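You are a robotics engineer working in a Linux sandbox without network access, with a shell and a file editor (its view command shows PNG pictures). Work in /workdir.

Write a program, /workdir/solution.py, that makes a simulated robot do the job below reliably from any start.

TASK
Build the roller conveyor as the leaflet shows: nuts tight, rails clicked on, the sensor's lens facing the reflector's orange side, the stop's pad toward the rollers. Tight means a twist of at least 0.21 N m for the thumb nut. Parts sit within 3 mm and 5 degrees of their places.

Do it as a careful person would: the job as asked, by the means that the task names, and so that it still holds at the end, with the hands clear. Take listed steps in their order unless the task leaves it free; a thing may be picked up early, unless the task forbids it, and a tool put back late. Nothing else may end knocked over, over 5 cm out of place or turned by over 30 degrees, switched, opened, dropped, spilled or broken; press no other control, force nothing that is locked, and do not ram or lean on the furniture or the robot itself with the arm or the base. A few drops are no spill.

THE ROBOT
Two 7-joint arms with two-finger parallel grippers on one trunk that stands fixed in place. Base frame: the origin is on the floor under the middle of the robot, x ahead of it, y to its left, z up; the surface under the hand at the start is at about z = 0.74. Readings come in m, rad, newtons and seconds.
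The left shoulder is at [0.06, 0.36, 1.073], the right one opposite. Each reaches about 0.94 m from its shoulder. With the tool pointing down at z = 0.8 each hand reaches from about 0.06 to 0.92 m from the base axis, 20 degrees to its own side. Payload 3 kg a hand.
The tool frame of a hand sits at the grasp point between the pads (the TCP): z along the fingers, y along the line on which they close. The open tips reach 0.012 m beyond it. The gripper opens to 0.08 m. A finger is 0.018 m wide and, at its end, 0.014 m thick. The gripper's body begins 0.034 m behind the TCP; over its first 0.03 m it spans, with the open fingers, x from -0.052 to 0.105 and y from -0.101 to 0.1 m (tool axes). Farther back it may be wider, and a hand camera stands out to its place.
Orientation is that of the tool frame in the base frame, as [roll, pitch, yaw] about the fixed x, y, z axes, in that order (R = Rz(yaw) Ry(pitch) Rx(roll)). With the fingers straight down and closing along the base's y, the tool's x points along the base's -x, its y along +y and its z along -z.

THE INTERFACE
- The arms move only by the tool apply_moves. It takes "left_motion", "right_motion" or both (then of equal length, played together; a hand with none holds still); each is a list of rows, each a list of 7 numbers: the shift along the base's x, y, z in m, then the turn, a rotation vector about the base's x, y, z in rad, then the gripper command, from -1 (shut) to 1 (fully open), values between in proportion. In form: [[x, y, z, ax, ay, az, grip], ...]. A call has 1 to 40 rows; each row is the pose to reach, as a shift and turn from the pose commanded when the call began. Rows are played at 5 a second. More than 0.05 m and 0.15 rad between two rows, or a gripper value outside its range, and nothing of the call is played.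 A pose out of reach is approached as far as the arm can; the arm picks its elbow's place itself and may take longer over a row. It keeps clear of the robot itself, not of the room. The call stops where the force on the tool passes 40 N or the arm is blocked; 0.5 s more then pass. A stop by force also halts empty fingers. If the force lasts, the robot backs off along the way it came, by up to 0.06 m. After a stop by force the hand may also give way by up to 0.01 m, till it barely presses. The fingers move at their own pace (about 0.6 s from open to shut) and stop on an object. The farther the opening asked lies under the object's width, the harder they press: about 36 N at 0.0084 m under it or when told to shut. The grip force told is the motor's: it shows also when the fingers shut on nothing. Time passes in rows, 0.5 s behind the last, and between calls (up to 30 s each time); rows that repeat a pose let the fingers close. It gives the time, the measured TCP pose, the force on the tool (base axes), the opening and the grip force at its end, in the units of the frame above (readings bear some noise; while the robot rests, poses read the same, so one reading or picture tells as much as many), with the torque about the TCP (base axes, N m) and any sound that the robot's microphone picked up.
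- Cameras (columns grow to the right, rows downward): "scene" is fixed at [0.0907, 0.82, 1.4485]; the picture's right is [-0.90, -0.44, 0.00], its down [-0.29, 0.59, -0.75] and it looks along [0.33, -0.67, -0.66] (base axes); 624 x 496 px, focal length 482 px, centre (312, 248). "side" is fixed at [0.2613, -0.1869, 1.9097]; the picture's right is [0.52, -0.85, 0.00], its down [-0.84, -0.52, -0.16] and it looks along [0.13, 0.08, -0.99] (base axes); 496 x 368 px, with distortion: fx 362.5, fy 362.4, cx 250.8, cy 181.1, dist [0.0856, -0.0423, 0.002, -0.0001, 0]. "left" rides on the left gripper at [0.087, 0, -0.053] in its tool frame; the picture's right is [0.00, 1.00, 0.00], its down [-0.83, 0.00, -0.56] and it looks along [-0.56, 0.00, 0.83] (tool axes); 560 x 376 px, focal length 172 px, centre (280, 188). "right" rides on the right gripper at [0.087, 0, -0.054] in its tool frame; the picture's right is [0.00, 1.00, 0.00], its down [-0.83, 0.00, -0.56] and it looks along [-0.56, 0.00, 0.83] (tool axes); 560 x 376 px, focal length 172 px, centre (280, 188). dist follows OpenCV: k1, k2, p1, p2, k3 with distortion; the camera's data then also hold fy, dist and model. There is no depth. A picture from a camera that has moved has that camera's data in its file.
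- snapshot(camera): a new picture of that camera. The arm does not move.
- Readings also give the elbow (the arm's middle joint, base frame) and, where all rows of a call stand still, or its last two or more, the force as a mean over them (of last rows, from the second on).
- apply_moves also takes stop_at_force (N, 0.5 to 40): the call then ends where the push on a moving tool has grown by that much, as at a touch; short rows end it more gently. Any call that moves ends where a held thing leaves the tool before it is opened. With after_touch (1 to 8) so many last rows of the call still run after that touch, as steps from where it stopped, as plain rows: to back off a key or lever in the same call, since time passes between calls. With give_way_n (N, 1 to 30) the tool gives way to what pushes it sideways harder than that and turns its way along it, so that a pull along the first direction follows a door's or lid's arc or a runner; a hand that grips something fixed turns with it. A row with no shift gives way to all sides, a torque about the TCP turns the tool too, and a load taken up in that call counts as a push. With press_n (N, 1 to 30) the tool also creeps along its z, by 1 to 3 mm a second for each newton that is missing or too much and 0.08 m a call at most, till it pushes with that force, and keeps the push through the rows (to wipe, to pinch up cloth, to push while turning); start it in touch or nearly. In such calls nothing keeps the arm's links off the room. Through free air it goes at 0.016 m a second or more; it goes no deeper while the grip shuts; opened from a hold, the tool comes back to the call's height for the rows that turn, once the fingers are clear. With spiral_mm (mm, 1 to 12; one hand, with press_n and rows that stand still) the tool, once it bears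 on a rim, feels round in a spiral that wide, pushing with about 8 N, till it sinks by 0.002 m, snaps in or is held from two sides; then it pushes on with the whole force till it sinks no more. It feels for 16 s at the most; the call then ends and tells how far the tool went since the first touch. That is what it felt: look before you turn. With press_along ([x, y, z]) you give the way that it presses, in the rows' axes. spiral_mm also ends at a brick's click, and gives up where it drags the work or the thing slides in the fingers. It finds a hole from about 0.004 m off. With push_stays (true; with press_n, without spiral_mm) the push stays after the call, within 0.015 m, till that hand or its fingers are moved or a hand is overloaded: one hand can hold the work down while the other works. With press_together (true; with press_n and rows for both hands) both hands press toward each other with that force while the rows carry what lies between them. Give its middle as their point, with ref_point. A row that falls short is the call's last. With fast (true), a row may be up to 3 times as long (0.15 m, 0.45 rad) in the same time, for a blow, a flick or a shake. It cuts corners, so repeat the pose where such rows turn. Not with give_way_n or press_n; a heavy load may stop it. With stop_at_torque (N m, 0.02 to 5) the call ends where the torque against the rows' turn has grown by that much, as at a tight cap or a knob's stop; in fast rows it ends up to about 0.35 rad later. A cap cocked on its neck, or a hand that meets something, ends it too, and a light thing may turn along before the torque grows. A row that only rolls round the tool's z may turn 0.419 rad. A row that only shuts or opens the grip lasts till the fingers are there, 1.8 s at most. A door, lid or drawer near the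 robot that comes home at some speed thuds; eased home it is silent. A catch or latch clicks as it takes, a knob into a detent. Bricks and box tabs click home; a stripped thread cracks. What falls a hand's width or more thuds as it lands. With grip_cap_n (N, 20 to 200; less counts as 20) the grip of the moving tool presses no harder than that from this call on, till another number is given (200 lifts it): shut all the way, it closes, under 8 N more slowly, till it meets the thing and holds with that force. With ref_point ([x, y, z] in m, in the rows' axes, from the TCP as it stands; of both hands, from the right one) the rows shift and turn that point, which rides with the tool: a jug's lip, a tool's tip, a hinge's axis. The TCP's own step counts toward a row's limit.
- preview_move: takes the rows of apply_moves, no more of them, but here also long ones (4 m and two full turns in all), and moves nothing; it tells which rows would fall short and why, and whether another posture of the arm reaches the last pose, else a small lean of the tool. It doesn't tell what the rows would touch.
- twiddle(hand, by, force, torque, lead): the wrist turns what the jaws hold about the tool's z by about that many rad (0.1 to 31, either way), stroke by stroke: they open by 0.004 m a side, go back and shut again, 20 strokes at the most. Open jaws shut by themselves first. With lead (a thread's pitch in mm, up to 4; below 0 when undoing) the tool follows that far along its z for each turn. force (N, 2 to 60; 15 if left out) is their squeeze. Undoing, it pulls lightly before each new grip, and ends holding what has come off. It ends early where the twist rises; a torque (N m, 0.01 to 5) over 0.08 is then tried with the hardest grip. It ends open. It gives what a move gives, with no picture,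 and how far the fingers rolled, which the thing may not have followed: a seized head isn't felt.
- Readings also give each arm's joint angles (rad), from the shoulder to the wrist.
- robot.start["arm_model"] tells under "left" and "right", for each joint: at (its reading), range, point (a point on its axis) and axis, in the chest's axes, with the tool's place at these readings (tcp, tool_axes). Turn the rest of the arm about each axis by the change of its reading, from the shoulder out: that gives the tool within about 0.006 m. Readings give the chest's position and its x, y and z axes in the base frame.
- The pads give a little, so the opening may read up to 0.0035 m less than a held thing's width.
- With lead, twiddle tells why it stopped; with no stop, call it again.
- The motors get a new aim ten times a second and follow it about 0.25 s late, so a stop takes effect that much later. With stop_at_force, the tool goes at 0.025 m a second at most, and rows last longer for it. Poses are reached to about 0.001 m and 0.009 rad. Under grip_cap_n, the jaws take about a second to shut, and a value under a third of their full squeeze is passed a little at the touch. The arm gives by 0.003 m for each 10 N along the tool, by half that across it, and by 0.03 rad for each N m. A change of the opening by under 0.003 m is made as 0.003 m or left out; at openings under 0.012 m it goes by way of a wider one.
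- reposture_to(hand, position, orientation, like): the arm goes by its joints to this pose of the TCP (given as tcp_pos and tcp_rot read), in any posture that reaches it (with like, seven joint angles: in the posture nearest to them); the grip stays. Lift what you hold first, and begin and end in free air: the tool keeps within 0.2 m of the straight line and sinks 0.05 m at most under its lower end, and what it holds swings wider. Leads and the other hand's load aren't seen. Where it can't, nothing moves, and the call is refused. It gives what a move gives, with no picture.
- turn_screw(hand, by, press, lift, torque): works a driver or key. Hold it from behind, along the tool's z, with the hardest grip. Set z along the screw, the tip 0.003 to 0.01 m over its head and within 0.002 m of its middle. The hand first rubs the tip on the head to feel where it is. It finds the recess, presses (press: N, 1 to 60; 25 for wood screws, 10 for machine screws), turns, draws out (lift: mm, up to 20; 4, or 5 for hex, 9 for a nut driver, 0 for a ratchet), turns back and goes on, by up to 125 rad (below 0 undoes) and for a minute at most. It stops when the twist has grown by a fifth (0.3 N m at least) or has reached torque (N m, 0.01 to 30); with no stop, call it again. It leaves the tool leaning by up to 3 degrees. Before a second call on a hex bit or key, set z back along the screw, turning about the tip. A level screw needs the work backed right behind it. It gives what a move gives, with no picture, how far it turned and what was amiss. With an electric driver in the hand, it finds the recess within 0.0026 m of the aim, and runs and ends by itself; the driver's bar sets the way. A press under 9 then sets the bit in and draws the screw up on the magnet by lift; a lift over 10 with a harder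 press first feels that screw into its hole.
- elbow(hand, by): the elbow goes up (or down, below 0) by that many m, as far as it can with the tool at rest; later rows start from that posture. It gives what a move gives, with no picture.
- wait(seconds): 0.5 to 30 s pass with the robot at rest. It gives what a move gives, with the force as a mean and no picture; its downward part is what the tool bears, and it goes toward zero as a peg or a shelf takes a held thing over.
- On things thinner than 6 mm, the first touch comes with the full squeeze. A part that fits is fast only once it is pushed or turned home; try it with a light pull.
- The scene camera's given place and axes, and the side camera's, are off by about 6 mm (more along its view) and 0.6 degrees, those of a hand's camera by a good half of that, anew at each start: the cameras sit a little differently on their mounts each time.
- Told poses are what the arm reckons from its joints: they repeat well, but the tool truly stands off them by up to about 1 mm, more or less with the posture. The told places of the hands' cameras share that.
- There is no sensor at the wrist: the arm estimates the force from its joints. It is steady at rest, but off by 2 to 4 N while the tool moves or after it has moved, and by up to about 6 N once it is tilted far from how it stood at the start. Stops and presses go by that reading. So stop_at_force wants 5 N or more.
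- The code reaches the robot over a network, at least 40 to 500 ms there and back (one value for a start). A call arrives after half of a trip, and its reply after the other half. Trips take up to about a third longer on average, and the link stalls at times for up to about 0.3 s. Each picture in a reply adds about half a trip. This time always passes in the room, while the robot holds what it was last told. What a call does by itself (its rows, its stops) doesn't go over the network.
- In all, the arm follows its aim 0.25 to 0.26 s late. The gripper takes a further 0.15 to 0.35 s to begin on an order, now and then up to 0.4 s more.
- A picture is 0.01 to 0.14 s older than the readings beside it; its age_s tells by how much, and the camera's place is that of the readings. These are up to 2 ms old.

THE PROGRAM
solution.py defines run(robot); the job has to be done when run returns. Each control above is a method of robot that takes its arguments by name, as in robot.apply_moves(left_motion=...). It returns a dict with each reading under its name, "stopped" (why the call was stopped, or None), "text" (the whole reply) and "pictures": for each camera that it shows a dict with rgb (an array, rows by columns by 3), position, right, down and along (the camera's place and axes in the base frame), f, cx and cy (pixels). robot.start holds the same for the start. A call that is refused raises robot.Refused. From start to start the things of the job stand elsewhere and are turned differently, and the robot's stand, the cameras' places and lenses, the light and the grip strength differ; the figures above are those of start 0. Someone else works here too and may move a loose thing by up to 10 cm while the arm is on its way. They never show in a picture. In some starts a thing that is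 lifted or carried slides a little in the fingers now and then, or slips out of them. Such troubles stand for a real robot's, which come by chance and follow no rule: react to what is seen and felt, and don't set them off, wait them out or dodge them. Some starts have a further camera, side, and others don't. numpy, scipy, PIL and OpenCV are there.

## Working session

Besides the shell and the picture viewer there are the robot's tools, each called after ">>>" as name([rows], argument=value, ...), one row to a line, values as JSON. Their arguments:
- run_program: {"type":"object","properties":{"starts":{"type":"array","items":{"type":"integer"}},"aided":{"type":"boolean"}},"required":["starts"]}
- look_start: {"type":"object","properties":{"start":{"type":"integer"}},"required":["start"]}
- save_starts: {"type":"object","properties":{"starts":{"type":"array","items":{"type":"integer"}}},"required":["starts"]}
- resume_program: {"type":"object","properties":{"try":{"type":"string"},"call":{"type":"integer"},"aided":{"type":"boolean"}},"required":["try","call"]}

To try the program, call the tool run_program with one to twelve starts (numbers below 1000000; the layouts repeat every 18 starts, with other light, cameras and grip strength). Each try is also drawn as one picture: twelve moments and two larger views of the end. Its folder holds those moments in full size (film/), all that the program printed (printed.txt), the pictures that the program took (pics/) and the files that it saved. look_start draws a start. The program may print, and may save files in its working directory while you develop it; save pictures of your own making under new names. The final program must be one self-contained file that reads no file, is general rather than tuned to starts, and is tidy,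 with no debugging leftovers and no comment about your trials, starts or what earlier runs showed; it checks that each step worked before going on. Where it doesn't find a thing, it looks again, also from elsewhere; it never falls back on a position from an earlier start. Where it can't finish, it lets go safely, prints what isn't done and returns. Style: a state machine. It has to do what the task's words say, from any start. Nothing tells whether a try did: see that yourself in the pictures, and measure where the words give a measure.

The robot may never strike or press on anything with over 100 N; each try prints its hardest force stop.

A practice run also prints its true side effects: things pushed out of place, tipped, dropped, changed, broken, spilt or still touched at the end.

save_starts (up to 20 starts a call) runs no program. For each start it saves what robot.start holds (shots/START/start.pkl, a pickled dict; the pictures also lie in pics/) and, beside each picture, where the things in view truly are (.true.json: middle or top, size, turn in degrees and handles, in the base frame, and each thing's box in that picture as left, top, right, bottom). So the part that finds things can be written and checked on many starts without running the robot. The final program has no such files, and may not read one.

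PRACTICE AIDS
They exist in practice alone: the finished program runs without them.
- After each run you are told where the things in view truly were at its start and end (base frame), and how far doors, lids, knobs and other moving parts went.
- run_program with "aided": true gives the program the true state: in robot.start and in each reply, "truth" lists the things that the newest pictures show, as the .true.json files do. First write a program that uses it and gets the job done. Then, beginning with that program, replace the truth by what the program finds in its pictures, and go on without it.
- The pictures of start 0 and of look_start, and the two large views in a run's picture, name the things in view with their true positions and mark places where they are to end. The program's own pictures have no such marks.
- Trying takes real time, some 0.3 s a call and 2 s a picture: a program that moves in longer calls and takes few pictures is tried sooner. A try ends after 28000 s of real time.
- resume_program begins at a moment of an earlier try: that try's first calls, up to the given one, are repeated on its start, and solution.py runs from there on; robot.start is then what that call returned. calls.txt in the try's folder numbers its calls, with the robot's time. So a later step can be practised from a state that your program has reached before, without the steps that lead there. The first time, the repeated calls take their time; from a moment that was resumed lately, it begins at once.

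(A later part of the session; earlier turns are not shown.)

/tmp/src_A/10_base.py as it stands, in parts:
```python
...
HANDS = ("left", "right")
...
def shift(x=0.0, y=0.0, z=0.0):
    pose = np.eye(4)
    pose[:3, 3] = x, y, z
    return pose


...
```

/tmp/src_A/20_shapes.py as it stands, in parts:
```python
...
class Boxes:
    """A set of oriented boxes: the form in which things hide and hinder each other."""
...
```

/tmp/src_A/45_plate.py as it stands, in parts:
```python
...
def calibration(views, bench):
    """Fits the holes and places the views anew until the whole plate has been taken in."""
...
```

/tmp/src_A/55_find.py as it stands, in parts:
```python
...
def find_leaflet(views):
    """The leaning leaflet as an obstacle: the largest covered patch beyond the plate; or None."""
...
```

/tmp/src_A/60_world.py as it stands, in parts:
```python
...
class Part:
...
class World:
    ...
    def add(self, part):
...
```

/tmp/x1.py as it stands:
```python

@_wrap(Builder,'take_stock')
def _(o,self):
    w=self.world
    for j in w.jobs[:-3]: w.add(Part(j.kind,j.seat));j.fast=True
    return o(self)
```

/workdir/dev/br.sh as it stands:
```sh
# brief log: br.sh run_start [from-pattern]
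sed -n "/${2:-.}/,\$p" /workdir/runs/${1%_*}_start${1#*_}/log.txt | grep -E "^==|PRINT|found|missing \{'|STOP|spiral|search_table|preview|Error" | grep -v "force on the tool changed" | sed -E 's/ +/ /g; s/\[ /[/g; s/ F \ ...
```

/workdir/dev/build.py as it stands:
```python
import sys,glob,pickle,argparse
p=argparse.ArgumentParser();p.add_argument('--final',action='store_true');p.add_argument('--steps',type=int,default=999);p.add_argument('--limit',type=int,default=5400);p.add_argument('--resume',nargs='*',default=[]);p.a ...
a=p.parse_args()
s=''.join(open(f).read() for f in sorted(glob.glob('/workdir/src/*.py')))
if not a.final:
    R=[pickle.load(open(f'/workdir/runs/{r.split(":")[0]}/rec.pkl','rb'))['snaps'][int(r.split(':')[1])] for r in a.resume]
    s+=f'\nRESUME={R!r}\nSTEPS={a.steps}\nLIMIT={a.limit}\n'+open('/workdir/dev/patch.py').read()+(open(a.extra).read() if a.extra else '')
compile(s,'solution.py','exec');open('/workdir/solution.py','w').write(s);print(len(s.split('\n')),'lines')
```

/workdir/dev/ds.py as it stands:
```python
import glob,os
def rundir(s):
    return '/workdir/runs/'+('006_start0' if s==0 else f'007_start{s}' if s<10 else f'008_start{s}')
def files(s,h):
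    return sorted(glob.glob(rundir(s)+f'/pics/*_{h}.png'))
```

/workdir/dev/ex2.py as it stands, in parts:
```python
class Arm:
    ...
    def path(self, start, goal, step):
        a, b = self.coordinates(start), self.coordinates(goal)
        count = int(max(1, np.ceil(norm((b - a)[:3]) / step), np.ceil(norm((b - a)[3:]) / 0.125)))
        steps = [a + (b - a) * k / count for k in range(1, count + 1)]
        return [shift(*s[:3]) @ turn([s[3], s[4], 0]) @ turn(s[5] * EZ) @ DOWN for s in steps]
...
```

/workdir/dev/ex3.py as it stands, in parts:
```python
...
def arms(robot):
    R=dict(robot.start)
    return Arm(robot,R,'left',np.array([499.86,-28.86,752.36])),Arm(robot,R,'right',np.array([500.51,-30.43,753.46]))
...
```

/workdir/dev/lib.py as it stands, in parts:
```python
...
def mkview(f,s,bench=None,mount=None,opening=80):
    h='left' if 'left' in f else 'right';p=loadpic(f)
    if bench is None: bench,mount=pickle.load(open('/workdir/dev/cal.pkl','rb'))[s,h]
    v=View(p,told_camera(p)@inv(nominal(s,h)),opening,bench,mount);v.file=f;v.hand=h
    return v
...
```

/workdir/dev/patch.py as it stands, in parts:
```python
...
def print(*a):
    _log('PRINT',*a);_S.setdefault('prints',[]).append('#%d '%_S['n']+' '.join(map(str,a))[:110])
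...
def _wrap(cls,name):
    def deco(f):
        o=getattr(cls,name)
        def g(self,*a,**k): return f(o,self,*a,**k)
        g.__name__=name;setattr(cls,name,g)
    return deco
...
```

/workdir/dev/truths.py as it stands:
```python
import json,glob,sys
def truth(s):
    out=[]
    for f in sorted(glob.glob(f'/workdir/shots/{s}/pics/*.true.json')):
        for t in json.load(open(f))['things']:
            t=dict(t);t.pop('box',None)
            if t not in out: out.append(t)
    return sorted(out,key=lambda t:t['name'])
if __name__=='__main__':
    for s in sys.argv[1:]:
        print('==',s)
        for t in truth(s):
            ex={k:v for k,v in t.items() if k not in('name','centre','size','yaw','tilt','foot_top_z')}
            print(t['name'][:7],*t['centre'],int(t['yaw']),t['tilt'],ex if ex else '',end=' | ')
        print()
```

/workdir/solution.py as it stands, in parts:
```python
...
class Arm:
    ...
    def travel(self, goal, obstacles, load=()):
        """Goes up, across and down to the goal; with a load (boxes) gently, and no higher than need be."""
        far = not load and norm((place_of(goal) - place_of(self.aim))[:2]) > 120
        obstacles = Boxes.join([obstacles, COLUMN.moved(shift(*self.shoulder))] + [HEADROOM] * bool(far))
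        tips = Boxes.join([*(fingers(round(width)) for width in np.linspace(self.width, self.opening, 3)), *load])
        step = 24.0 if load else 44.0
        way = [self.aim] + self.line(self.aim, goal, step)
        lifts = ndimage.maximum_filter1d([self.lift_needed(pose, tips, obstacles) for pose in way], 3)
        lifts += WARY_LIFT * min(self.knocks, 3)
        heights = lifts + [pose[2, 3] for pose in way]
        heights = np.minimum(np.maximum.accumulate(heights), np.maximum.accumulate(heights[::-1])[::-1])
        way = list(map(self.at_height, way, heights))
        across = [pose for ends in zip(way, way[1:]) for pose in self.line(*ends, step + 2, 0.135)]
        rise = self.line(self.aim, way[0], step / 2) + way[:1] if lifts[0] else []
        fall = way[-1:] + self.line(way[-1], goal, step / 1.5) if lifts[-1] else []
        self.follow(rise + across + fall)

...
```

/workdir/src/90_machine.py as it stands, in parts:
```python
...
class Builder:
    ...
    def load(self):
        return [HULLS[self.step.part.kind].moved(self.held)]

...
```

>>> resume_program(try="032_start113", call=464, aided=true)

```text
start 113: the program ran to its end; ended at 1123 s after 89 calls; force stops 0; side effects: none; picture: runs/033_start113/film.png
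truly, at the start (base frame, m): side frame middle [0.645, 0.342, 0.766], turned 179.0 degrees; side frame middle [0.628, 0.453, 0.766], turned 172.0 degrees; steel roller middle [0.47, -0.218, 0.76], turned 0.0 degrees; steel roller middle [0.55, -0.218, 0.76], turned 0.0 degrees; steel roller middle [0.684, -0.504, 0.75], turned 98.0 degrees; steel roller middle [0.605, 0.122, 0.763], turned -142.0 degrees; rubber roller middle [0.688, 0.053, 0.763], turned 163.0 degrees; steel roller middle [0.651, -0.239, 0.756], turned 108.0 degrees; rubber roller middle [0.436, -0.36, 0.75], turned 4.0 degrees; steel roller middle [0.819, -0.161, 0.75], turned 24.0 degrees; light sensor middle [0.524, 0.215, 0.782], turned -44.0 degrees; reflector middle [0.518, 0.12, 0.782], turned -128.0 degrees; end stop middle [0.458, -0.023, 0.781], turned -5.0 degrees; thumb nut middle [0.511, -0.081, 0.749], turned 101.0 degrees; guide rail middle [0.665, -0.338, 0.749], turned 14.0 degrees; thumb nut middle [0.434, 0.234, 0.749], turned -98.0 degrees
truly, at the end (base frame, m): side frame middle [0.723, 0.07, 0.779], turned 90.0 degrees; side frame middle [0.578, 0.07, 0.779], turned -90.0 degrees; steel roller middle [0.651, 0.158, 0.788], turned 90.0 degrees; steel roller middle [0.65, 0.193, 0.788], turned 90.0 degrees; steel roller middle [0.65, 0.123, 0.788], turned 90.0 degrees; steel roller middle [0.65, 0.088, 0.788], turned -90.0 degrees; rubber roller middle [0.65, -0.017, 0.788], turned 90.0 degrees; steel roller middle [0.651, -0.053, 0.788], turned 90.0 degrees; rubber roller middle [0.651, 0.053, 0.788], turned 90.0 degrees; steel roller middle [0.65, 0.018, 0.788], turned 90.0 degrees; light sensor middle [0.524, 0.215, 0.782], turned -44.0 degrees; reflector middle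 [0.514, 0.471, 0.782], turned -89.0 degrees; end stop middle [0.458, -0.023, 0.781], turned -5.0 degrees; thumb nut middle [0.561, 0.07, 0.765], turned 55.0 degrees; guide rail middle [0.695, 0.07, 0.807], turned 90.0 degrees; thumb nut middle [0.739, 0.07, 0.765], turned -67.0 degrees
calls 89 pics 44 sim 1122.5 real 166 cpu 5 4 fails #89 Not done: far frame, near frame, far nut, near nut, rubber roller in slot 4, rubber roller in slot 2, steel ro
```

```bash
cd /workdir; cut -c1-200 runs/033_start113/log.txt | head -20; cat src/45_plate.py
```

```text
PRINT find_plate: the plate is not in view
 > recover #2
PRINT calibrate: the plate's holes are not made out
 > recover #31
PRINT calibrate: the plate's holes are not made out
 > recover #60
PRINT calibrate: the plate's holes are not made out
 > recover #89
PRINT Not done: far frame, near frame, far nut, near nut, rubber roller in slot 4, rubber roller in slot 2, steel roller in slot 8, steel roller in slot 7, steel roller in slot 6, steel roller in slot


# ---------------------------------------------------------------- the plate's hole grid

def dark_dots(view, grid, farthest):
    """The middles of small dark spots on a plane that is given as a grid of points 1 mm apart."""
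    image = cv2.GaussianBlur(sample(view.grey, view.project(grid)), (0, 0), 0.7)
    filled = cv2.morphologyEx(image, cv2.MORPH_CLOSE, cv2.getStructuringElement(cv2.MORPH_ELLIPSE, (9, 9)))
    depth = cv2.GaussianBlur((filled - image) / (filled + 8), (0, 0), 1.4)
    usable = cv2.erode(np.uint8(view.shows(grid) & (norm(grid - view.eye) < farthest)), np.ones((11, 11)),
                       borderValue=0)
    i, j = np.nonzero((depth == ndimage.maximum_filter(depth, 9)) & (depth > 0.05) & (usable > 0))
    points = grid[i, j]
    for di, dj in ((1, 0), (0, 1)):
        before, after = depth[i - di, j - dj], depth[i + di, j + dj]
        part = 0.5 * (before - after) / (before + after - 2 * depth[i, j] - 1e-9)
        points = points + part[:, None] * (grid[di, dj] - grid[0, 0])
    return points


def grid_members(points):
    """The points that have neighbours one pitch away at right angles, and four times the grid's angle."""
    pairs = cKDTree(points).query_pairs(PITCH * 1.13, output_type="ndarray")
    pairs = pairs[norm(points[pairs[:, 0]] - points[pairs[:, 1]]) > PITCH * 0.88]
    steps = points[pairs[:, 0]] - points[pairs[:, 1]]
    votes = np.zeros(len(points), complex)
    for ends in pairs.T:
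        np.add.at(votes, ends, np.exp(4j * np.arctan2(steps[:, 1], steps[:, 0])))
    return points[abs(votes) > 2.5], votes[abs(votes) > 2.5]


def locate_plate(views):
    """The plate's rough pose, as the place of its size that holds the most grid holes; or None."""
    grid = level_grid((200, -550), (1000, 550), 0, 1.0)
    found = [grid_members(dark_dots(view, grid, 480)) for view in views]
    points, votes = (np.concatenate(column) for column in zip(*found))
    if len(points) < 80:
        return None
    likely = np.linspace(-np.pi, np.pi, 180)
    yaw = likely[np.exp(20 * np.cos(np.angle(votes) - likely[:, None])).sum(1).argmax()] / 4
    points = points[np.cos(np.angle(votes) - 4 * yaw) > 0.95]
    frame = flat(*np.median(points, 0), yaw)
    grid = apply(frame, level_grid((-400, -500), (400, 500), 0, 1.0))
    tally = sum(view.shows(grid) & (norm(grid - view.eye) < 480) for view in views) * -0.25 / PITCH ** 2
    local = apply(inv(frame), points)
    tally += np.histogram2d(local[:, 0], local[:, 1], tally.shape, ((-400, 400), (-500, 500)))[0]
    size = np.int32(PLATE_HOLES[::-1] * PITCH)
    merit = 2 * cv2.boxFilter(tally, -1, size, normalize=False) - cv2.boxFilter(tally, -1, size + 50, normalize=False)
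    return flat(*grid[np.unravel_index(merit.argmax(), merit.shape)], yaw) if merit.max() > 30 else None


def number_holes(view):
    """Pixels of the plate's holes and their places on the grid, right up to whole pitches; or None."""
    points = dark_dots(view, level_grid((-190, -290), (190, 290), 0, 1.0), 330)
    members = grid_members(points)[0][:, :2]
    if len(members) < 40:
        return None
    phases = np.exp(2j * np.pi * members / PITCH)
    agreement = ((norm(members[:, None] - members) < 40) @ phases * phases.conj()).real.sum(1)
    seed = members[(agreement - norm(members) / 20).argmax()]
    mapping = np.array([[1, 0, -seed[0]], [0, 1, -seed[1]], [0, 0, PITCH]])
    for radius, slack in ((30, 0.25), (50, 0.12), (80, 0.12), (130, 0.1), (200, 0.1), (500, 0.08), (500, 0.07)):
        places = cv2.perspectiveTransform(points[None, :, :2], mapping)[0]
        good = (norm(points[:, :2] - seed) < radius) & (norm(places - places.round()) < slack)
        mapping = cv2.findHomography(points[good, :2], places[good].round())[0] if good.sum() > 8 else None
        if mapping is None:
            return None
    return view.project(points[good]), np.c_[places[good].round() * PITCH, np.zeros(good.sum())]


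def fit_holes(views, bench):
    """The bench frame and the camera's mount that fit the holes in all these views; or None."""
    found = [(view, *holes) for view in views if (holes := number_holes(view)) and len(holes[0]) > 100]
    # Only views that lean differently tell the plate's height from the camera's.
    if len(found) < 4 or np.ptp([view.tool[2, 0] for view, _, _ in found]) < 0.3:
        return None
    # Each view tells where its camera stands up to whole pitches; one mount offset suits them all.
    offsets = np.array(list(itertools.product(np.arange(-14, 14.1, 0.7), np.arange(-14, 14.1, 0.7), range(-22, 23))))
    shifts = np.array([apply(view.pose, offsets) - apply(inv(view.resect(places, pixels)[1]), view.eye)
                       for view, pixels, places in found])
    phases = np.exp(2j * np.pi * shifts[..., :2] / PITCH).mean(0)
    best = (abs(phases).sum(1) - shifts[..., 2].var(0) / 12 - (norm(offsets) / 80) ** 2).argmax()
    origin = np.angle(phases[best]) / (2 * np.pi) * PITCH
    for (_, _, places), moved in zip(found, shifts[:, best]):
        places[:, :2] += np.round((moved[:2] - origin) / PITCH) * PITCH
    # The plate's middle is where its outline takes in the most holes and the fewest places without one.
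    holes = np.concatenate([places for _, _, places in found])
    lattice = PITCH * level_grid((-14, -22), (15, 23), 0, 1).reshape(-1, 3)
    watched = sum(view.shows(lattice) & (norm(lattice - view.eye) < 280) for view, _, _ in found)
    middles = (np.array(list(itertools.product(range(-8, 9), repeat=2))) + (PLATE_HOLES - 1) % 2 / 2) * PITCH
    inside = (abs(np.r_[holes, lattice][:, :2] - middles[:, None]) < PLATE_HOLES * PITCH / 2).all(2)
    merit = inside @ np.r_[np.ones(len(holes)), -0.3 * watched]
    if np.diff(np.sort(merit))[-1] < 4:
        return None
    middle = np.r_[middles[merit.argmax()], 0]

    def misfit(values):
        errors = [values[9:11] * 2000]
        for view, pixels, places in found:
            camera = inv(bench @ nudged(np.eye(4), values[6:])) @ view.told @ nudged(np.eye(4), values[:6])
            local = apply(inv(camera), places - middle)
            errors.append((view.centre + view.focal * local[:, :2] / local[:, 2:] - pixels).ravel())
        return np.concatenate(errors)

    first = np.r_[offsets[best], 0, 0, 0, origin + middle[:2], shifts[:, best, 2].mean(), 0, 0, 0]
    fitted = least_squares(misfit, first, loss="soft_l1", f_scale=0.3, x_scale="jac")
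    if np.median(abs(fitted.fun)) > 0.5:
        return None
    return bench @ nudged(np.eye(4), fitted.x[6:]), nudged(np.eye(4), fitted.x[:6])


def calibration(views, bench):
    """Fits the holes and places the views anew until the whole plate has been taken in."""
    for _ in range(4):
        if (found := fit_holes(views, bench)) is None:
            break
        for view in views:
            view.place(*found)
        if norm(gap_between(bench, found[0])) < PITCH / 2:
            return found
        bench = found[0]
    raise StepFailed("the plate's holes are not made out")
```

```bash
cd /workdir/dev && cat > t53.py <<'E'
from lib import *
D='/workdir/runs/032_start113/pics/';cal={};V=[]
for h in HANDS:
    fs=[f for f in sorted(glob.glob(D+f'*_{h}.png')) if int(os.path.basename(f).split('_')[0])>3][:12]
    bench=shift(650,70,752.7);vs=[mkview(f,5,bench,np.eye(4)) for f in fs];cal[h]=calibration(vs,bench);V+=vs;print(cal[h][0][:3,3])
leaf=find_leaflet(V)
parts=[(k,p.tolist(),min(.5,float(m))) for k,p,m in pickle.load(open('/tmp/w113.pkl','rb'))]
open('/tmp/x1.py','w').write(f'''
@_wrap(Builder,'find_plate')
def _(o,self):
    _S['b']=self;w=self.world
    for a,(be,m) in zip(self.arms,{[(b.tolist(),m.tolist()) for b,m in cal.values()]}): a.bench,a.mount,a.opening=np.array(be),np.array(m),min(80,max(0,a.width))
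    w.leaflet=Boxes(**{{k:np.array(v) for k,v in { {k:getattr(leaf,k).tolist() for k in ('middles','axes','halves')} }.items()}})
    for k,p,m in {parts}: w.add(Part(k,np.array(p),m))
    for j in w.jobs: j.fast=True
    self.ready=True;self.planner.busy=self.arms[0];return self.choose
''')
E
python3 t53.py && python3 build.py --extra /tmp/x1.py
```

```text
[650.32  70.4  753.04]
[650.92  70.13 752.89]
2577 lines
```

>>> resume_program(try="032_start113", call=464, aided=true)

```text
start 113: the program ran to its end; ended at 1140 s after 100 calls; force stops 0; side effects: none; picture: runs/034_start113/film.png
truly, at the start (base frame, m): side frame middle [0.645, 0.342, 0.766], turned 179.0 degrees; side frame middle [0.628, 0.453, 0.766], turned 172.0 degrees; steel roller middle [0.47, -0.218, 0.76], turned 0.0 degrees; steel roller middle [0.55, -0.218, 0.76], turned 0.0 degrees; steel roller middle [0.684, -0.504, 0.75], turned 98.0 degrees; steel roller middle [0.605, 0.122, 0.763], turned -142.0 degrees; rubber roller middle [0.688, 0.053, 0.763], turned 163.0 degrees; steel roller middle [0.651, -0.239, 0.756], turned 108.0 degrees; rubber roller middle [0.436, -0.36, 0.75], turned 4.0 degrees; steel roller middle [0.819, -0.161, 0.75], turned 24.0 degrees; light sensor middle [0.524, 0.215, 0.782], turned -44.0 degrees; reflector middle [0.518, 0.12, 0.782], turned -128.0 degrees; end stop middle [0.458, -0.023, 0.781], turned -5.0 degrees; thumb nut middle [0.511, -0.081, 0.749], turned 101.0 degrees; guide rail middle [0.665, -0.338, 0.749], turned 14.0 degrees; thumb nut middle [0.434, 0.234, 0.749], turned -98.0 degrees
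truly, at the end (base frame, m): side frame middle [0.723, 0.07, 0.779], turned 90.0 degrees; side frame middle [0.578, 0.07, 0.779], turned -90.0 degrees; steel roller middle [0.651, 0.158, 0.788], turned 90.0 degrees; steel roller middle [0.65, 0.193, 0.788], turned 90.0 degrees; steel roller middle [0.65, 0.123, 0.788], turned 90.0 degrees; steel roller middle [0.65, 0.088, 0.788], turned -90.0 degrees; rubber roller middle [0.65, -0.017, 0.788], turned 90.0 degrees; steel roller middle [0.651, -0.053, 0.788], turned 90.0 degrees; rubber roller middle [0.651, 0.053, 0.788], turned 90.0 degrees; steel roller middle [0.65, 0.018, 0.788], turned 90.0 degrees; light sensor middle [0.593, 0.243, 0.795], turned -90.0 degrees; reflector middle [0.71, 0.242, 0.795], turned -90.0 degrees; end stop middle [0.65, -0.098, 0.788], turned -90.0 degrees; thumb nut middle [0.561, 0.07, 0.765], turned 55.0 degrees; guide rail middle [0.695, 0.07, 0.807], turned 90.0 degrees; thumb nut middle [0.739, 0.07, 0.765], turned -67.0 degrees
calls 100 pics 33 sim 1139.5 real 237 cpu 17 1 fails #100 The conveyor is built.
```

```bash
cd /workdir/dev && sh br.sh 034_113 && python3 build.py --extra /tmp/x1.py --steps 9 && sed -i 's/np.linspace(self.width, self.opening, 3)/[max(self.width, self.opening)]/' ../solution.py && grep -n "max(self.width, self.opening)" ../solution.py
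```

```text
#1 reflector ASIDE left [-135 421 15] y90 t60 27 -> [-120 336 23] y-90 t30 25 cost 10 2s
 found reflector m0.57 [-119 357 4.2] y179 t89 terr[0.4 -0.3 0.4] yaw-90 tilt90
#25 reflector fit left [-119 286 12] y-90 t29 27 -> [59 179 71] y-90 t60 25 cost 6.8 0s
#46 sensor fit left [-126 145 56] y-44 t0.0 45 -> [-57 172 69 ] y-90 t0.0 43 cost 0.8 1s
#61 stop fit left [-192 -96 50] y-95 t0.0 67 -> [0. -172 57] y-90 t0.0 65 cost 0.0 1s
PRINT approach: the stop is not where it was
 found stop m0.65 [-188 -93 -6.8] y175 t0.8 terr[0.2 -0. -0.2] yaw-5.0 tilt0
#73 stop fit left [-189 -93 50] y-4.8 t0.8 67 -> [0. -172 57] y-90 t0.0 65 cost 0.1 0s
PRINT The conveyor is built.
2577 lines
1526:        tips = Boxes.join([*(fingers(round(width)) for width in [max(self.width, self.opening)]), *load])
```

>>> resume_program(try="032_start113", call=464, aided=true)

```text
start 113: the program ran to its end; ended at 1164 s after 113 calls; force stops 1, the hardest at 59 N; side effects: none; picture: runs/035_start113/film.png
truly, at the start (base frame, m): side frame middle [0.645, 0.342, 0.766], turned 179.0 degrees; side frame middle [0.628, 0.453, 0.766], turned 172.0 degrees; steel roller middle [0.47, -0.218, 0.76], turned 0.0 degrees; steel roller middle [0.55, -0.218, 0.76], turned 0.0 degrees; steel roller middle [0.684, -0.504, 0.75], turned 98.0 degrees; steel roller middle [0.605, 0.122, 0.763], turned -142.0 degrees; rubber roller middle [0.688, 0.053, 0.763], turned 163.0 degrees; steel roller middle [0.651, -0.239, 0.756], turned 108.0 degrees; rubber roller middle [0.436, -0.36, 0.75], turned 4.0 degrees; steel roller middle [0.819, -0.161, 0.75], turned 24.0 degrees; light sensor middle [0.524, 0.215, 0.782], turned -44.0 degrees; reflector middle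 [0.518, 0.12, 0.782], turned -128.0 degrees; end stop middle [0.458, -0.023, 0.781], turned -5.0 degrees; thumb nut middle [0.511, -0.081, 0.749], turned 101.0 degrees; guide rail middle [0.665, -0.338, 0.749], turned 14.0 degrees; thumb nut middle [0.434, 0.234, 0.749], turned -98.0 degrees
truly, at the end (base frame, m): side frame middle [0.723, 0.07, 0.779], turned 90.0 degrees; side frame middle [0.578, 0.07, 0.779], turned -90.0 degrees; steel roller middle [0.651, 0.158, 0.788], turned 90.0 degrees; steel roller middle [0.65, 0.193, 0.788], turned 90.0 degrees; steel roller middle [0.65, 0.123, 0.788], turned 90.0 degrees; steel roller middle [0.65, 0.088, 0.788], turned -90.0 degrees; rubber roller middle [0.65, -0.017, 0.788], turned 90.0 degrees; steel roller middle [0.651, -0.053, 0.788], turned 90.0 degrees; rubber roller middle [0.651, 0.053, 0.788], turned 90.0 degrees; steel roller middle [0.65, 0.018, 0.788], turned 90.0 degrees; light sensor middle [0.593, 0.242, 0.795], turned -90.0 degrees; reflector middle [0.71, 0.242, 0.795], turned -90.0 degrees; end stop middle [0.65, -0.099, 0.788], turned -90.0 degrees; thumb nut middle [0.561, 0.07, 0.765], turned 55.0 degrees; guide rail middle [0.695, 0.07, 0.807], turned 90.0 degrees; thumb nut middle [0.739, 0.07, 0.765], turned -67.0 degrees
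calls 113 pics 35 sim 1163.8 real 266 cpu 11 2 fails #113 The conveyor is built.
```

```bash
cd /workdir/dev && grep -v "sight\|align\|choose" ../runs/035_start113/log.txt | cut -c1-230 | head -40; sed -n 465,500p ../runs/035_start113/calls.txt | tr '\n' ';'; python3 build.py --final
```

```text
== #1 t0 reflector | reflector ASIDE left [-135.4  421.    15.9] y90.3 t60.0 27 -> [-120.   336.    23.9] y-90.0 t30.0 25 cost 10.6 2s
   #4 STOP stopped in row 8 (left hand): the force on the tool passed its limit at 59 N (the readings heard None F [-2.4, -0.2, -2.9] [-121.3  412.6   86.3] y90.1 t50.2
PRINT approach: the left arm was stopped: stopped in row 8 (left hand): the force on the tool passed its limit at 59 N (the readings are from after the stop); the commanded pose is now the measured one
 > recover #4
== #5 t999 reflector | reflector ASIDE left [-135.4  421.    15.9] y90.3 t60.0 27 -> [-120.   336.    23.9] y-90.0 t30.0 25 cost 12.5 1s
   feel #11 left 0.4 err [-0.2 -0.7  0.4  0.4 -0.1 -0. ] F [-2.7, -0.8, -2.9] w26.8
   grip w13.3 g 36.0
   #17 STOP stopped in row 9 (left hand): the force on the tool changed by as much as was asked; the c heard None F [-1.6, -1.4, -0.1] [-119.4  336.7   23.5] y-90.2 t29.4
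   feel #17 left 4.8 err [ 0.2 -0.1  4.8 -0.5 -0.  -0.2] F [-1.6, -1.4, -0.1] w13.3
== #23 t1038 reflector | reflector fit left [-120.1  323.2    6.1] y-90.2 t44.2 27 -> [ 59.9 173.4  68.5] y-90.0 t45.0 25 cost 5.8 0s
   feel #29 left 0.4 err [-0.2  0.3  0.4  0.1 -0.1  0.3] F [1.7, 0.6, 0.3] w26.6
   grip w13.5 g 35.6
   #34 STOP stopped in row 8 (left hand): the force on the tool changed by as much as was asked; the c heard None F [-2.1, 0.5, -1.2] [ 61.6 173.6  70.7] y-90.3 t45.6
   feel #34 left 5.8 err [ 0.4 -0.1  5.8 -0.2  0.  -0.2] F [-2.1, 0.5, -1.2] w13.7
 > search #37
   missing {} 0s
== #44 t1066 reflector | reflector fit left [ 60.8 166.3  68.7] y-90.1 t12.5 27 -> [ 59.9 172.   69. ] y-90.0 t0.0 25 cost 1.0 0s
   feel #50 left -0.5 err [-0.1 -0.1 -0.5  0.1 -0.1  0.1] F [-1.4, -0.9, -0.6] w26.6
   grip w13.5 g 35.9
   feel #55 left 3.6 err [ 0.  -0.4  3.6  0.2  0.1 -0. ] F [-2.7, 0.6, 6.5] w13.5
== #59 t1088 sensor | sensor fit left [-126.1  145.    56.3] y-44.0 t0.0 45 -> [-57.2 172.   69. ] y-90.0 t0.0 43 cost 0.8 1s
   feel #65 left 0.4 err [ 0.4  0.2  0.4 -0.1  0.1  0. ] F [0.2, -0.7, 0.2] w45.4
   grip w30.6 g 36.2
   feel #70 left 3.0 err [ 0.3 -0.5  3.   0.2  0.3 -0.2] F [-0.4, -0.4, 5.8] w30.6
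== #74 t1109 stop | stop fit left [-192.   -96.    50.5] y-95.0 t0.0 67 -> [   0.  -172.    57.1] y-90.0 t0.0 65 cost 0.0 1s
PRINT approach: the stop is not where it was
 > recover #78
   feel #79 left 0.4 err [ 0.2 -0.2 -0.4 -0.1 -0.1  0.1] F [-0.5, 0.5, -1.1] w66.7
 > search #79
   found stop m0.64 [-188.   -93.1   -6.9] y175.3 t1.1 terr[ 0.4 -0.1 -0.2] yaw-5.0 tilt0
   missing {} 4s
== #86 t1124 stop | stop fit left [-189.   -93.5   50.3] y-4.7 t1.1 67 -> [   0.  -172.    57.1] y-90.0 t0.0 65 cost 0.1 0s
   feel #92 left -0.3 err [-0.2 -0.2 -0.3  0.1  0.   0.3] F [1.0, 0.3, 0.1] w66.7
   grip w53.6 g 36.0
   feel #97 left 3.4 err [ 0.2 -0.7  3.4 -0.  -0.1  0.1] F [-0.4, 0.7, 6.0] w53.6
 > inspect #100
 > retire #112
PRINT The conveyor is built.
465 994.0 s preview_move;466 997.5 s apply_moves;467 997.6 s snapshot;468 999.9 s apply_moves;469 1000.8 s preview_move;470 1007.2 s apply_moves;471 1007.3 s snapshot;472 1015.0 s apply_moves;473 1015.1 s snapshot;474 1016.3 s apply_moves;475 1019.1 s apply_moves;476 1020.4 s apply_moves;477 1027.8 s apply_moves;478 1030.2 s apply_moves;479 1030.4 s snapshot;480 1031.7 s apply_moves;481 1034.3 s apply_moves;482 1035.5 s apply_moves;483 1038.0 s apply_moves;484 1038.1 s snapshot;485 1038.4 s preview_move;486 1038.6 s preview_move;487 1038.7 s preview_move;488 1040.6 s apply_moves;489 1040.7 s snapshot;490 1043.0 s apply_moves;491 1043.1 s snapshot;492 1044.3 s apply_moves;493 1046.7 s apply_moves;494 1047.9 s apply_moves;495 1052.6 s apply_moves;496 1052.7 s snapshot;497 1053.9 s apply_moves;498 1056.3 s apply_moves;499 1057.5 s apply_moves;500 1058.9 s apply_moves;2459 lines
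```

```bash
cd /workdir && cp solution.py dev/final_B.py && md5sum solution.py && diff dev/final_A.py solution.py; awk 'length>120' solution.py | wc -l; grep -c "DEV ONLY\|pickle\|truth" solution.py
```

```text
1dec499dcb794dd8afd9d88e078c83c0  solution.py
1336c1336
< TRAVEL_GAP = 15.0
---
> TRAVEL_GAP, WARY_LIFT, WARY_TOUCH = 15.0, 25.0, 16
1350c1350
<         self.told_aim, self.opening = self.told_pose, FULL_OPENING
---
>         self.told_aim, self.opening, self.knocks = self.told_pose, FULL_OPENING, 0
1477c1477,1478
<         """Goes through poses in free air and makes sure that the tool arrives."""
---
>         """Goes through poses in free air and makes sure that the tool arrives; after a knock it feels its way."""
>         options = {"stop_at_force": WARY_TOUCH} if self.knocks else {}
1479c1480,1481
<             if stopped := self.play(poses + poses[-1:]):
---
>             if stopped := self.play(poses + poses[-1:], **options):
>                 self.knocks += "force" in stopped
1524c1526
<         tips = Boxes.join([fingers(round(max(self.opening, self.width))), *load])
---
>         tips = Boxes.join([*(fingers(round(width)) for width in np.linspace(self.width, self.opening, 3)), *load])
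1527a1530
>         lifts += WARY_LIFT * min(self.knocks, 3)
1716c1719,1720
<     return best
---
>     pinches_more = best[1] and fingers(round(width)).moved(tool).clearance(obstacles, 1) < -1.5
>     return (np.inf, None) if pinches_more else best
1887a1892
>         rough = self.world.daring > 0 or sum(norm(place_of(tool) - part.middle) < 50 for _, tool in self.setbacks) > 2
1894c1899
<                                rough=self.world.daring > 0 and not in_holder(pose))
---
>                                rough=rough and not in_holder(pose))
2320c2325
<         self.sought, self.world.daring = None, 0
---
>         self.sought, self.world.daring, arm.knocks = None, 0, 0
0
0
```

>>> run_program(starts=[115,116,117,118,106,107])

```text
start 115: the program ran to its end; ended at 1028 s after 481 calls; force stops 0; side effects: none; picture: runs/036_start115/film.png
truly, at the start (base frame, m): side frame middle [0.495, 0.381, 0.766], turned -171.0 degrees; side frame middle [0.538, 0.579, 0.766], turned -168.0 degrees; steel roller middle [0.516, 0.035, 0.763], turned 92.0 degrees; steel roller middle [0.475, -0.094, 0.75], turned -87.0 degrees; steel roller middle [0.28, -0.255, 0.75], turned 169.0 degrees; steel roller middle [0.664, -0.196, 0.75], turned -1.0 degrees; rubber roller middle [0.505, -0.009, 0.763], turned -85.0 degrees; steel roller middle [0.482, -0.396, 0.75], turned 36.0 degrees; rubber roller middle [0.52, -0.168, 0.76], turned 0.0 degrees; steel roller middle [0.6, 0.171, 0.763], turned -116.0 degrees; light sensor middle [0.314, 0.197, 0.782], turned 41.0 degrees; reflector middle [0.372, -0.071, 0.782], turned -94.0 degrees; end stop middle [0.319, 0.018, 0.781], turned -27.0 degrees; thumb nut middle [0.28, -0.083, 0.749],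 turned -78.0 degrees; guide rail middle [0.469, -0.273, 0.749], turned 179.0 degrees; thumb nut middle [0.302, 0.305, 0.749], turned -55.0 degrees
truly, at the end (base frame, m): side frame middle [0.428, 0.12, 0.779], turned -90.0 degrees; side frame middle [0.573, 0.12, 0.779], turned 90.0 degrees; steel roller middle [0.5, 0.172, 0.788], turned 90.0 degrees; steel roller middle [0.5, 0.067, 0.788], turned -90.0 degrees; steel roller middle [0.501, -0.002, 0.788], turned 91.0 degrees; steel roller middle [0.501, 0.137, 0.788], turned -90.0 degrees; rubber roller middle [0.5, 0.032, 0.788], turned -90.0 degrees; steel roller middle [0.5, 0.207, 0.788], turned 90.0 degrees; rubber roller middle [0.5, 0.102, 0.788], turned 90.0 degrees; steel roller middle [0.5, 0.242, 0.788], turned -90.0 degrees; light sensor middle [0.442, 0.292, 0.795], turned -90.0 degrees; reflector middle [0.56, 0.292, 0.795], turned -90.0 degrees; end stop middle [0.5, -0.049, 0.788], turned -90.0 degrees; thumb nut middle [0.589, 0.12, 0.765], turned -172.0 degrees; guide rail middle [0.545, 0.12, 0.807], turned -90.0 degrees; thumb nut middle [0.411, 0.12, 0.765], turned 134.0 degrees
carry: the right arm was stopped: stopped in row 15 (right hand): the held thing left the tool; the commanded pose is now the measured one
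The conveyor is built.

start 116: the program ran to its end; ended at 844 s after 410 calls; force stops 0; side effects: none; picture: runs/036_start116/film.png
truly, at the start (base frame, m): side frame middle [0.649, 0.44, 0.766], turned -174.0 degrees; side frame middle [0.591, 0.576, 0.766], turned 174.0 degrees; steel roller middle [0.471, -0.216, 0.75], turned 89.0 degrees; steel roller middle [0.545, -0.04, 0.75], turned 89.0 degrees; steel roller middle [0.605, 0.078, 0.763], turned 121.0 degrees; steel roller middle [0.759, 0.167, 0.75], turned -162.0 degrees; rubber roller middle [0.46, -0.118, 0.76], turned 0.0 degrees; steel roller middle [0.772, 0.009, 0.75], turned -158.0 degrees; rubber roller middle [0.696, -0.142, 0.756], turned -112.0 degrees; steel roller middle [0.604, -0.365, 0.75], turned 126.0 degrees; light sensor middle [0.385, 0.422, 0.782], turned 97.0 degrees; reflector middle [0.452, -0.027, 0.782], turned -115.0 degrees; end stop middle [0.425, 0.038, 0.781], turned -90.0 degrees; thumb nut middle [0.413, 0.33, 0.749], turned -31.0 degrees; guide rail middle [0.368, -0.171, 0.749], turned 94.0 degrees; thumb nut middle [0.392, 0.214, 0.749], turned 138.0 degrees
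truly, at the end (base frame, m): side frame middle [0.528, 0.17, 0.779], turned -90.0 degrees; side frame middle [0.673, 0.17, 0.779], turned 90.0 degrees; steel roller middle [0.599, 0.293, 0.788], turned 91.0 degrees; steel roller middle [0.601, 0.047, 0.788], turned 90.0 degrees; steel roller middle [0.599, 0.258, 0.788], turned 90.0 degrees; steel roller middle [0.601, 0.118, 0.788], turned 90.0 degrees; rubber roller middle [0.599, 0.152, 0.788], turned 90.0 degrees; steel roller middle [0.599, 0.188, 0.788], turned -90.0 degrees; rubber roller middle [0.6, 0.082, 0.788], turned -90.0 degrees; steel roller middle [0.6, 0.222, 0.788], turned 90.0 degrees; light sensor middle [0.543, 0.342, 0.795], turned -90.0 degrees; reflector middle [0.66, 0.342, 0.795], turned -90.0 degrees; end stop middle [0.6, 0.001, 0.788], turned -90.0 degrees; thumb nut middle [0.689, 0.17, 0.765], turned -29.0 degrees; guide rail middle [0.556, 0.17, 0.807], turned 90.0 degrees; thumb nut middle [0.511, 0.17, 0.765], turned 95.0 degrees
The conveyor is built.

start 117: the program ran to its end; ended at 996 s after 455 calls; force stops 0; side effects: none; picture: runs/036_start117/film.png
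truly, at the start (base frame, m): side frame middle [0.571, 0.392, 0.766], turned -180.0 degrees; side frame middle [0.624, 0.498, 0.766], turned -172.0 degrees; steel roller middle [0.42, -0.168, 0.76], turned 0.0 degrees; steel roller middle [0.57, 0.112, 0.763], turned -91.0 degrees; steel roller middle [0.778, 0.104, 0.75], turned 178.0 degrees; steel roller middle [0.551, -0.148, 0.756], turned -96.0 degrees; rubber roller middle [0.474, -0.046, 0.75], turned 2.0 degrees; steel roller middle [0.618, -0.421, 0.75], turned -174.0 degrees; rubber roller middle [0.772, -0.234, 0.75], turned -29.0 degrees; steel roller middle [0.767, -0.066, 0.75], turned -173.0 degrees; light sensor middle [0.471, 0.048, 0.782], turned -159.0 degrees; reflector middle [0.542, -0.088, 0.782], turned -38.0 degrees; end stop middle [0.399, 0.245, 0.775], turned 113.0 degrees; thumb nut middle [0.467, 0.204, 0.749], turned 96.0 degrees; guide rail middle [0.55, -0.27, 0.749], turned 5.0 degrees; thumb nut middle [0.386, -0.013, 0.749], turned 119.0 degrees
truly, at the end (base frame, m): side frame middle [0.673, 0.12, 0.779], turned 90.0 degrees; side frame middle [0.528, 0.12, 0.779], turned -90.0 degrees; steel roller middle [0.42, -0.168, 0.76], turned 0.0 degrees; steel roller middle [0.48, 0.575, 0.75], turned -90.0 degrees; steel roller middle [0.778, 0.104, 0.75], turned 178.0 degrees; steel roller middle [0.551, -0.148, 0.756], turned -96.0 degrees; rubber roller middle [0.6, 0.102, 0.788], turned -90.0 degrees; steel roller middle [0.618, -0.421, 0.75], turned -174.0 degrees; rubber roller middle [0.664, -0.003, 0.797], turned 125.0 degrees; steel roller middle [0.767, -0.066, 0.75], turned -173.0 degrees; light sensor middle [0.465, 0.425, 0.782], turned -90.0 degrees; reflector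 middle [0.542, -0.088, 0.782], turned -38.0 degrees; end stop middle [0.399, 0.245, 0.775], turned 113.0 degrees; thumb nut middle [0.511, 0.12, 0.765], turned -89.0 degrees; guide rail middle [0.55, -0.27, 0.749], turned 5.0 degrees; thumb nut middle [0.689, 0.12, 0.765], turned 90.0 degrees
approach: the frame is not where it was
carry: the right arm was stopped: stopped in row 22 (right hand): the held thing left the tool; the commanded pose is now the measured one
Not done: rubber roller in slot 2, steel roller in slot 8, steel roller in slot 7, steel roller in slot 6, steel roller in slot 5, steel roller in slot 3, steel roller in slot 1, far rail, near rail, reflector, sensor, stop

start 118: the program ran to its end; ended at 956 s after 460 calls; force stops 1, the hardest at 40 N; side effects: none; picture: runs/036_start118/film.png
truly, at the start (base frame, m): side frame middle [0.495, 0.446, 0.766], turned 4.0 degrees; side frame middle [0.51, 0.533, 0.766], turned -180.0 degrees; steel roller middle [0.309, 0.168, 0.75], turned -17.0 degrees; steel roller middle [0.447, -0.101, 0.756], turned -115.0 degrees; steel roller middle [0.456, -0.248, 0.75], turned -87.0 degrees; steel roller middle [0.522, 0.059, 0.763], turned 169.0 degrees; rubber roller middle [0.638, -0.001, 0.763], turned -99.0 degrees; steel roller middle [0.61, -0.118, 0.76], turned 0.0 degrees; rubber roller middle [0.584, -0.279, 0.75], turned -100.0 degrees; steel roller middle [0.648, 0.09, 0.763], turned 48.0 degrees; light sensor middle [0.455, -0.036, 0.782], turned -105.0 degrees; reflector middle [0.421, 0.34, 0.782], turned 107.0 degrees; end stop middle [0.416, 0.125, 0.775], turned -26.0 degrees; thumb nut middle [0.531, 0.651, 0.749], turned -83.0 degrees; guide rail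 middle [0.57, -0.21, 0.749], turned 4.0 degrees; thumb nut middle [0.36, 0.254, 0.749], turned 13.0 degrees
truly, at the end (base frame, m): side frame middle [0.478, 0.17, 0.779], turned -90.0 degrees; side frame middle [0.623, 0.169, 0.779], turned 90.0 degrees; steel roller middle [0.549, 0.187, 0.788], turned 90.0 degrees; steel roller middle [0.55, 0.047, 0.788], turned -91.0 degrees; steel roller middle [0.55, 0.117, 0.788], turned -90.0 degrees; steel roller middle [0.55, 0.258, 0.788], turned -90.0 degrees; rubber roller middle [0.551, 0.083, 0.788], turned 89.0 degrees; steel roller middle [0.55, 0.292, 0.788], turned 90.0 degrees; rubber roller middle [0.55, 0.152, 0.788], turned -90.0 degrees; steel roller middle [0.55, 0.223, 0.788], turned 90.0 degrees; light sensor middle [0.492, 0.342, 0.795], turned -90.0 degrees; reflector middle [0.61, 0.342, 0.795], turned -90.0 degrees; end stop middle [0.55, 0.001, 0.788], turned -90.0 degrees; thumb nut middle [0.639, 0.17, 0.765], turned -147.0 degrees; guide rail middle [0.595, 0.169, 0.807], turned -90.0 degrees; thumb nut middle [0.461, 0.17, 0.765], turned -34.0 degrees
The conveyor is built.

start 106: the program ran to its end; ended at 1242 s after 538 calls; force stops 0; side effects: none; picture: runs/036_start106/film.png
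truly, at the start (base frame, m): side frame middle [0.51, 0.393, 0.766], turned -180.0 degrees; side frame middle [0.483, 0.535, 0.766], turned -4.0 degrees; steel roller middle [0.576, 0.024, 0.763], turned 109.0 degrees; steel roller middle [0.803, -0.133, 0.75], turned -13.0 degrees; steel roller middle [0.406, -0.151, 0.756], turned -66.0 degrees; steel roller middle [0.561, 0.167, 0.763], turned -90.0 degrees; rubber roller middle [0.433, 0.052, 0.762], turned 104.0 degrees; steel roller middle [0.577, -0.096, 0.75], turned -77.0 degrees; rubber roller middle [0.716, -0.045, 0.75], turned -175.0 degrees; steel roller middle [0.67, 0.109, 0.761], turned 94.0 degrees; light sensor middle [0.421, -0.042, 0.782], turned -145.0 degrees; reflector middle [0.547, 0.329, 0.782], turned -22.0 degrees; end stop middle [0.518, -0.171, 0.781], turned 24.0 degrees; thumb nut middle [0.421, 0.315, 0.749], turned -136.0 degrees; guide rail middle [0.474, -0.39, 0.749], turned 177.0 degrees; thumb nut middle [0.421, 0.219, 0.749], turned -160.0 degrees
truly, at the end (base frame, m): side frame middle [0.622, 0.12, 0.779], turned 90.0 degrees; side frame middle [0.477, 0.12, 0.779], turned -90.0 degrees; steel roller middle [0.55, 0.208, 0.788], turned -91.0 degrees; steel roller middle [0.55, 0.138, 0.788], turned 89.0 degrees; steel roller middle [0.549, 0.068, 0.788], turned -90.0 degrees; steel roller middle [0.549, 0.173, 0.788], turned -90.0 degrees; rubber roller middle [0.551, 0.103, 0.788], turned -90.0 degrees; steel roller middle [0.55, -0.002, 0.788], turned 90.0 degrees; rubber roller middle [0.55, 0.033, 0.788], turned 90.0 degrees; steel roller middle [0.551, 0.243, 0.788], turned 90.0 degrees; light sensor middle [0.493, 0.293, 0.795], turned -90.0 degrees; reflector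 middle [0.61, 0.293, 0.795], turned -90.0 degrees; end stop middle [0.55, -0.049, 0.788], turned -90.0 degrees; thumb nut middle [0.639, 0.12, 0.765], turned -121.0 degrees; guide rail middle [0.595, 0.12, 0.807], turned -90.0 degrees; thumb nut middle [0.461, 0.12, 0.765], turned 164.0 degrees
carry: the left arm was stopped: stopped in row 17 (left hand): the held thing left the tool; the commanded pose is now the measured one
approach: the steel roller is not where it was
carry: the left arm was stopped: stopped in row 9 (left hand): the held thing left the tool; the commanded pose is now the measured one
set_down: the steel roller does not go into its place
carry: the right arm was stopped: stopped in row 16 (right hand): the held thing left the tool; the commanded pose is now the measured one
The conveyor is built.

start 107: the program ran to its end; ended at 904 s after 429 calls; force stops 0; side effects: none; picture: runs/036_start107/film.png
truly, at the start (base frame, m): side frame middle [0.493, 0.317, 0.766], turned 6.0 degrees; side frame middle [0.488, 0.449, 0.766], turned -175.0 degrees; steel roller middle [0.266, -0.316, 0.75], turned 6.0 degrees; steel roller middle [0.4, -0.218, 0.76], turned 0.0 degrees; steel roller middle [0.693, -0.057, 0.75], turned -43.0 degrees; steel roller middle [0.537, -0.091, 0.763], turned 57.0 degrees; rubber roller middle [0.36, -0.218, 0.76], turned 0.0 degrees; steel roller middle [0.402, 0.002, 0.763], turned 164.0 degrees; rubber roller middle [0.523, -0.21, 0.756], turned -123.0 degrees; steel roller middle [0.494, 0.11, 0.763], turned 19.0 degrees; light sensor middle [0.299, 0.324, 0.782], turned 55.0 degrees; reflector middle [0.342, -0.103, 0.782], turned 42.0 degrees; end stop middle [0.265, -0.09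, 0.775], turned -176.0 degrees; thumb nut middle [0.267, 0.036, 0.749], turned 137.0 degrees; guide rail middle [0.462, -0.325, 0.749], turned 1.0 degrees; thumb nut middle [0.371, 0.174, 0.749], turned -2.0 degrees
truly, at the end (base frame, m): side frame middle [0.428, 0.07, 0.779], turned -90.0 degrees; side frame middle [0.573, 0.07, 0.779], turned 90.0 degrees; steel roller middle [0.5, -0.052, 0.788], turned 90.0 degrees; steel roller middle [0.501, 0.192, 0.788], turned 90.0 degrees; steel roller middle [0.5, 0.018, 0.788], turned -90.0 degrees; steel roller middle [0.5, 0.123, 0.788], turned 90.0 degrees; rubber roller middle [0.5, -0.018, 0.788], turned 90.0 degrees; steel roller middle [0.5, 0.088, 0.788], turned 89.0 degrees; rubber roller middle [0.5, 0.053, 0.788], turned -91.0 degrees; steel roller middle [0.501, 0.158, 0.788], turned 89.0 degrees; light sensor middle [0.443, 0.242, 0.795], turned -90.0 degrees; reflector middle [0.56, 0.243, 0.795], turned -90.0 degrees; end stop middle [0.5, -0.099, 0.788], turned -90.0 degrees; thumb nut middle [0.589, 0.07, 0.765], turned 152.0 degrees; guide rail middle [0.545, 0.07, 0.807], turned 90.0 degrees; thumb nut middle [0.411, 0.07, 0.765], turned -28.0 degrees
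The conveyor is built.
```

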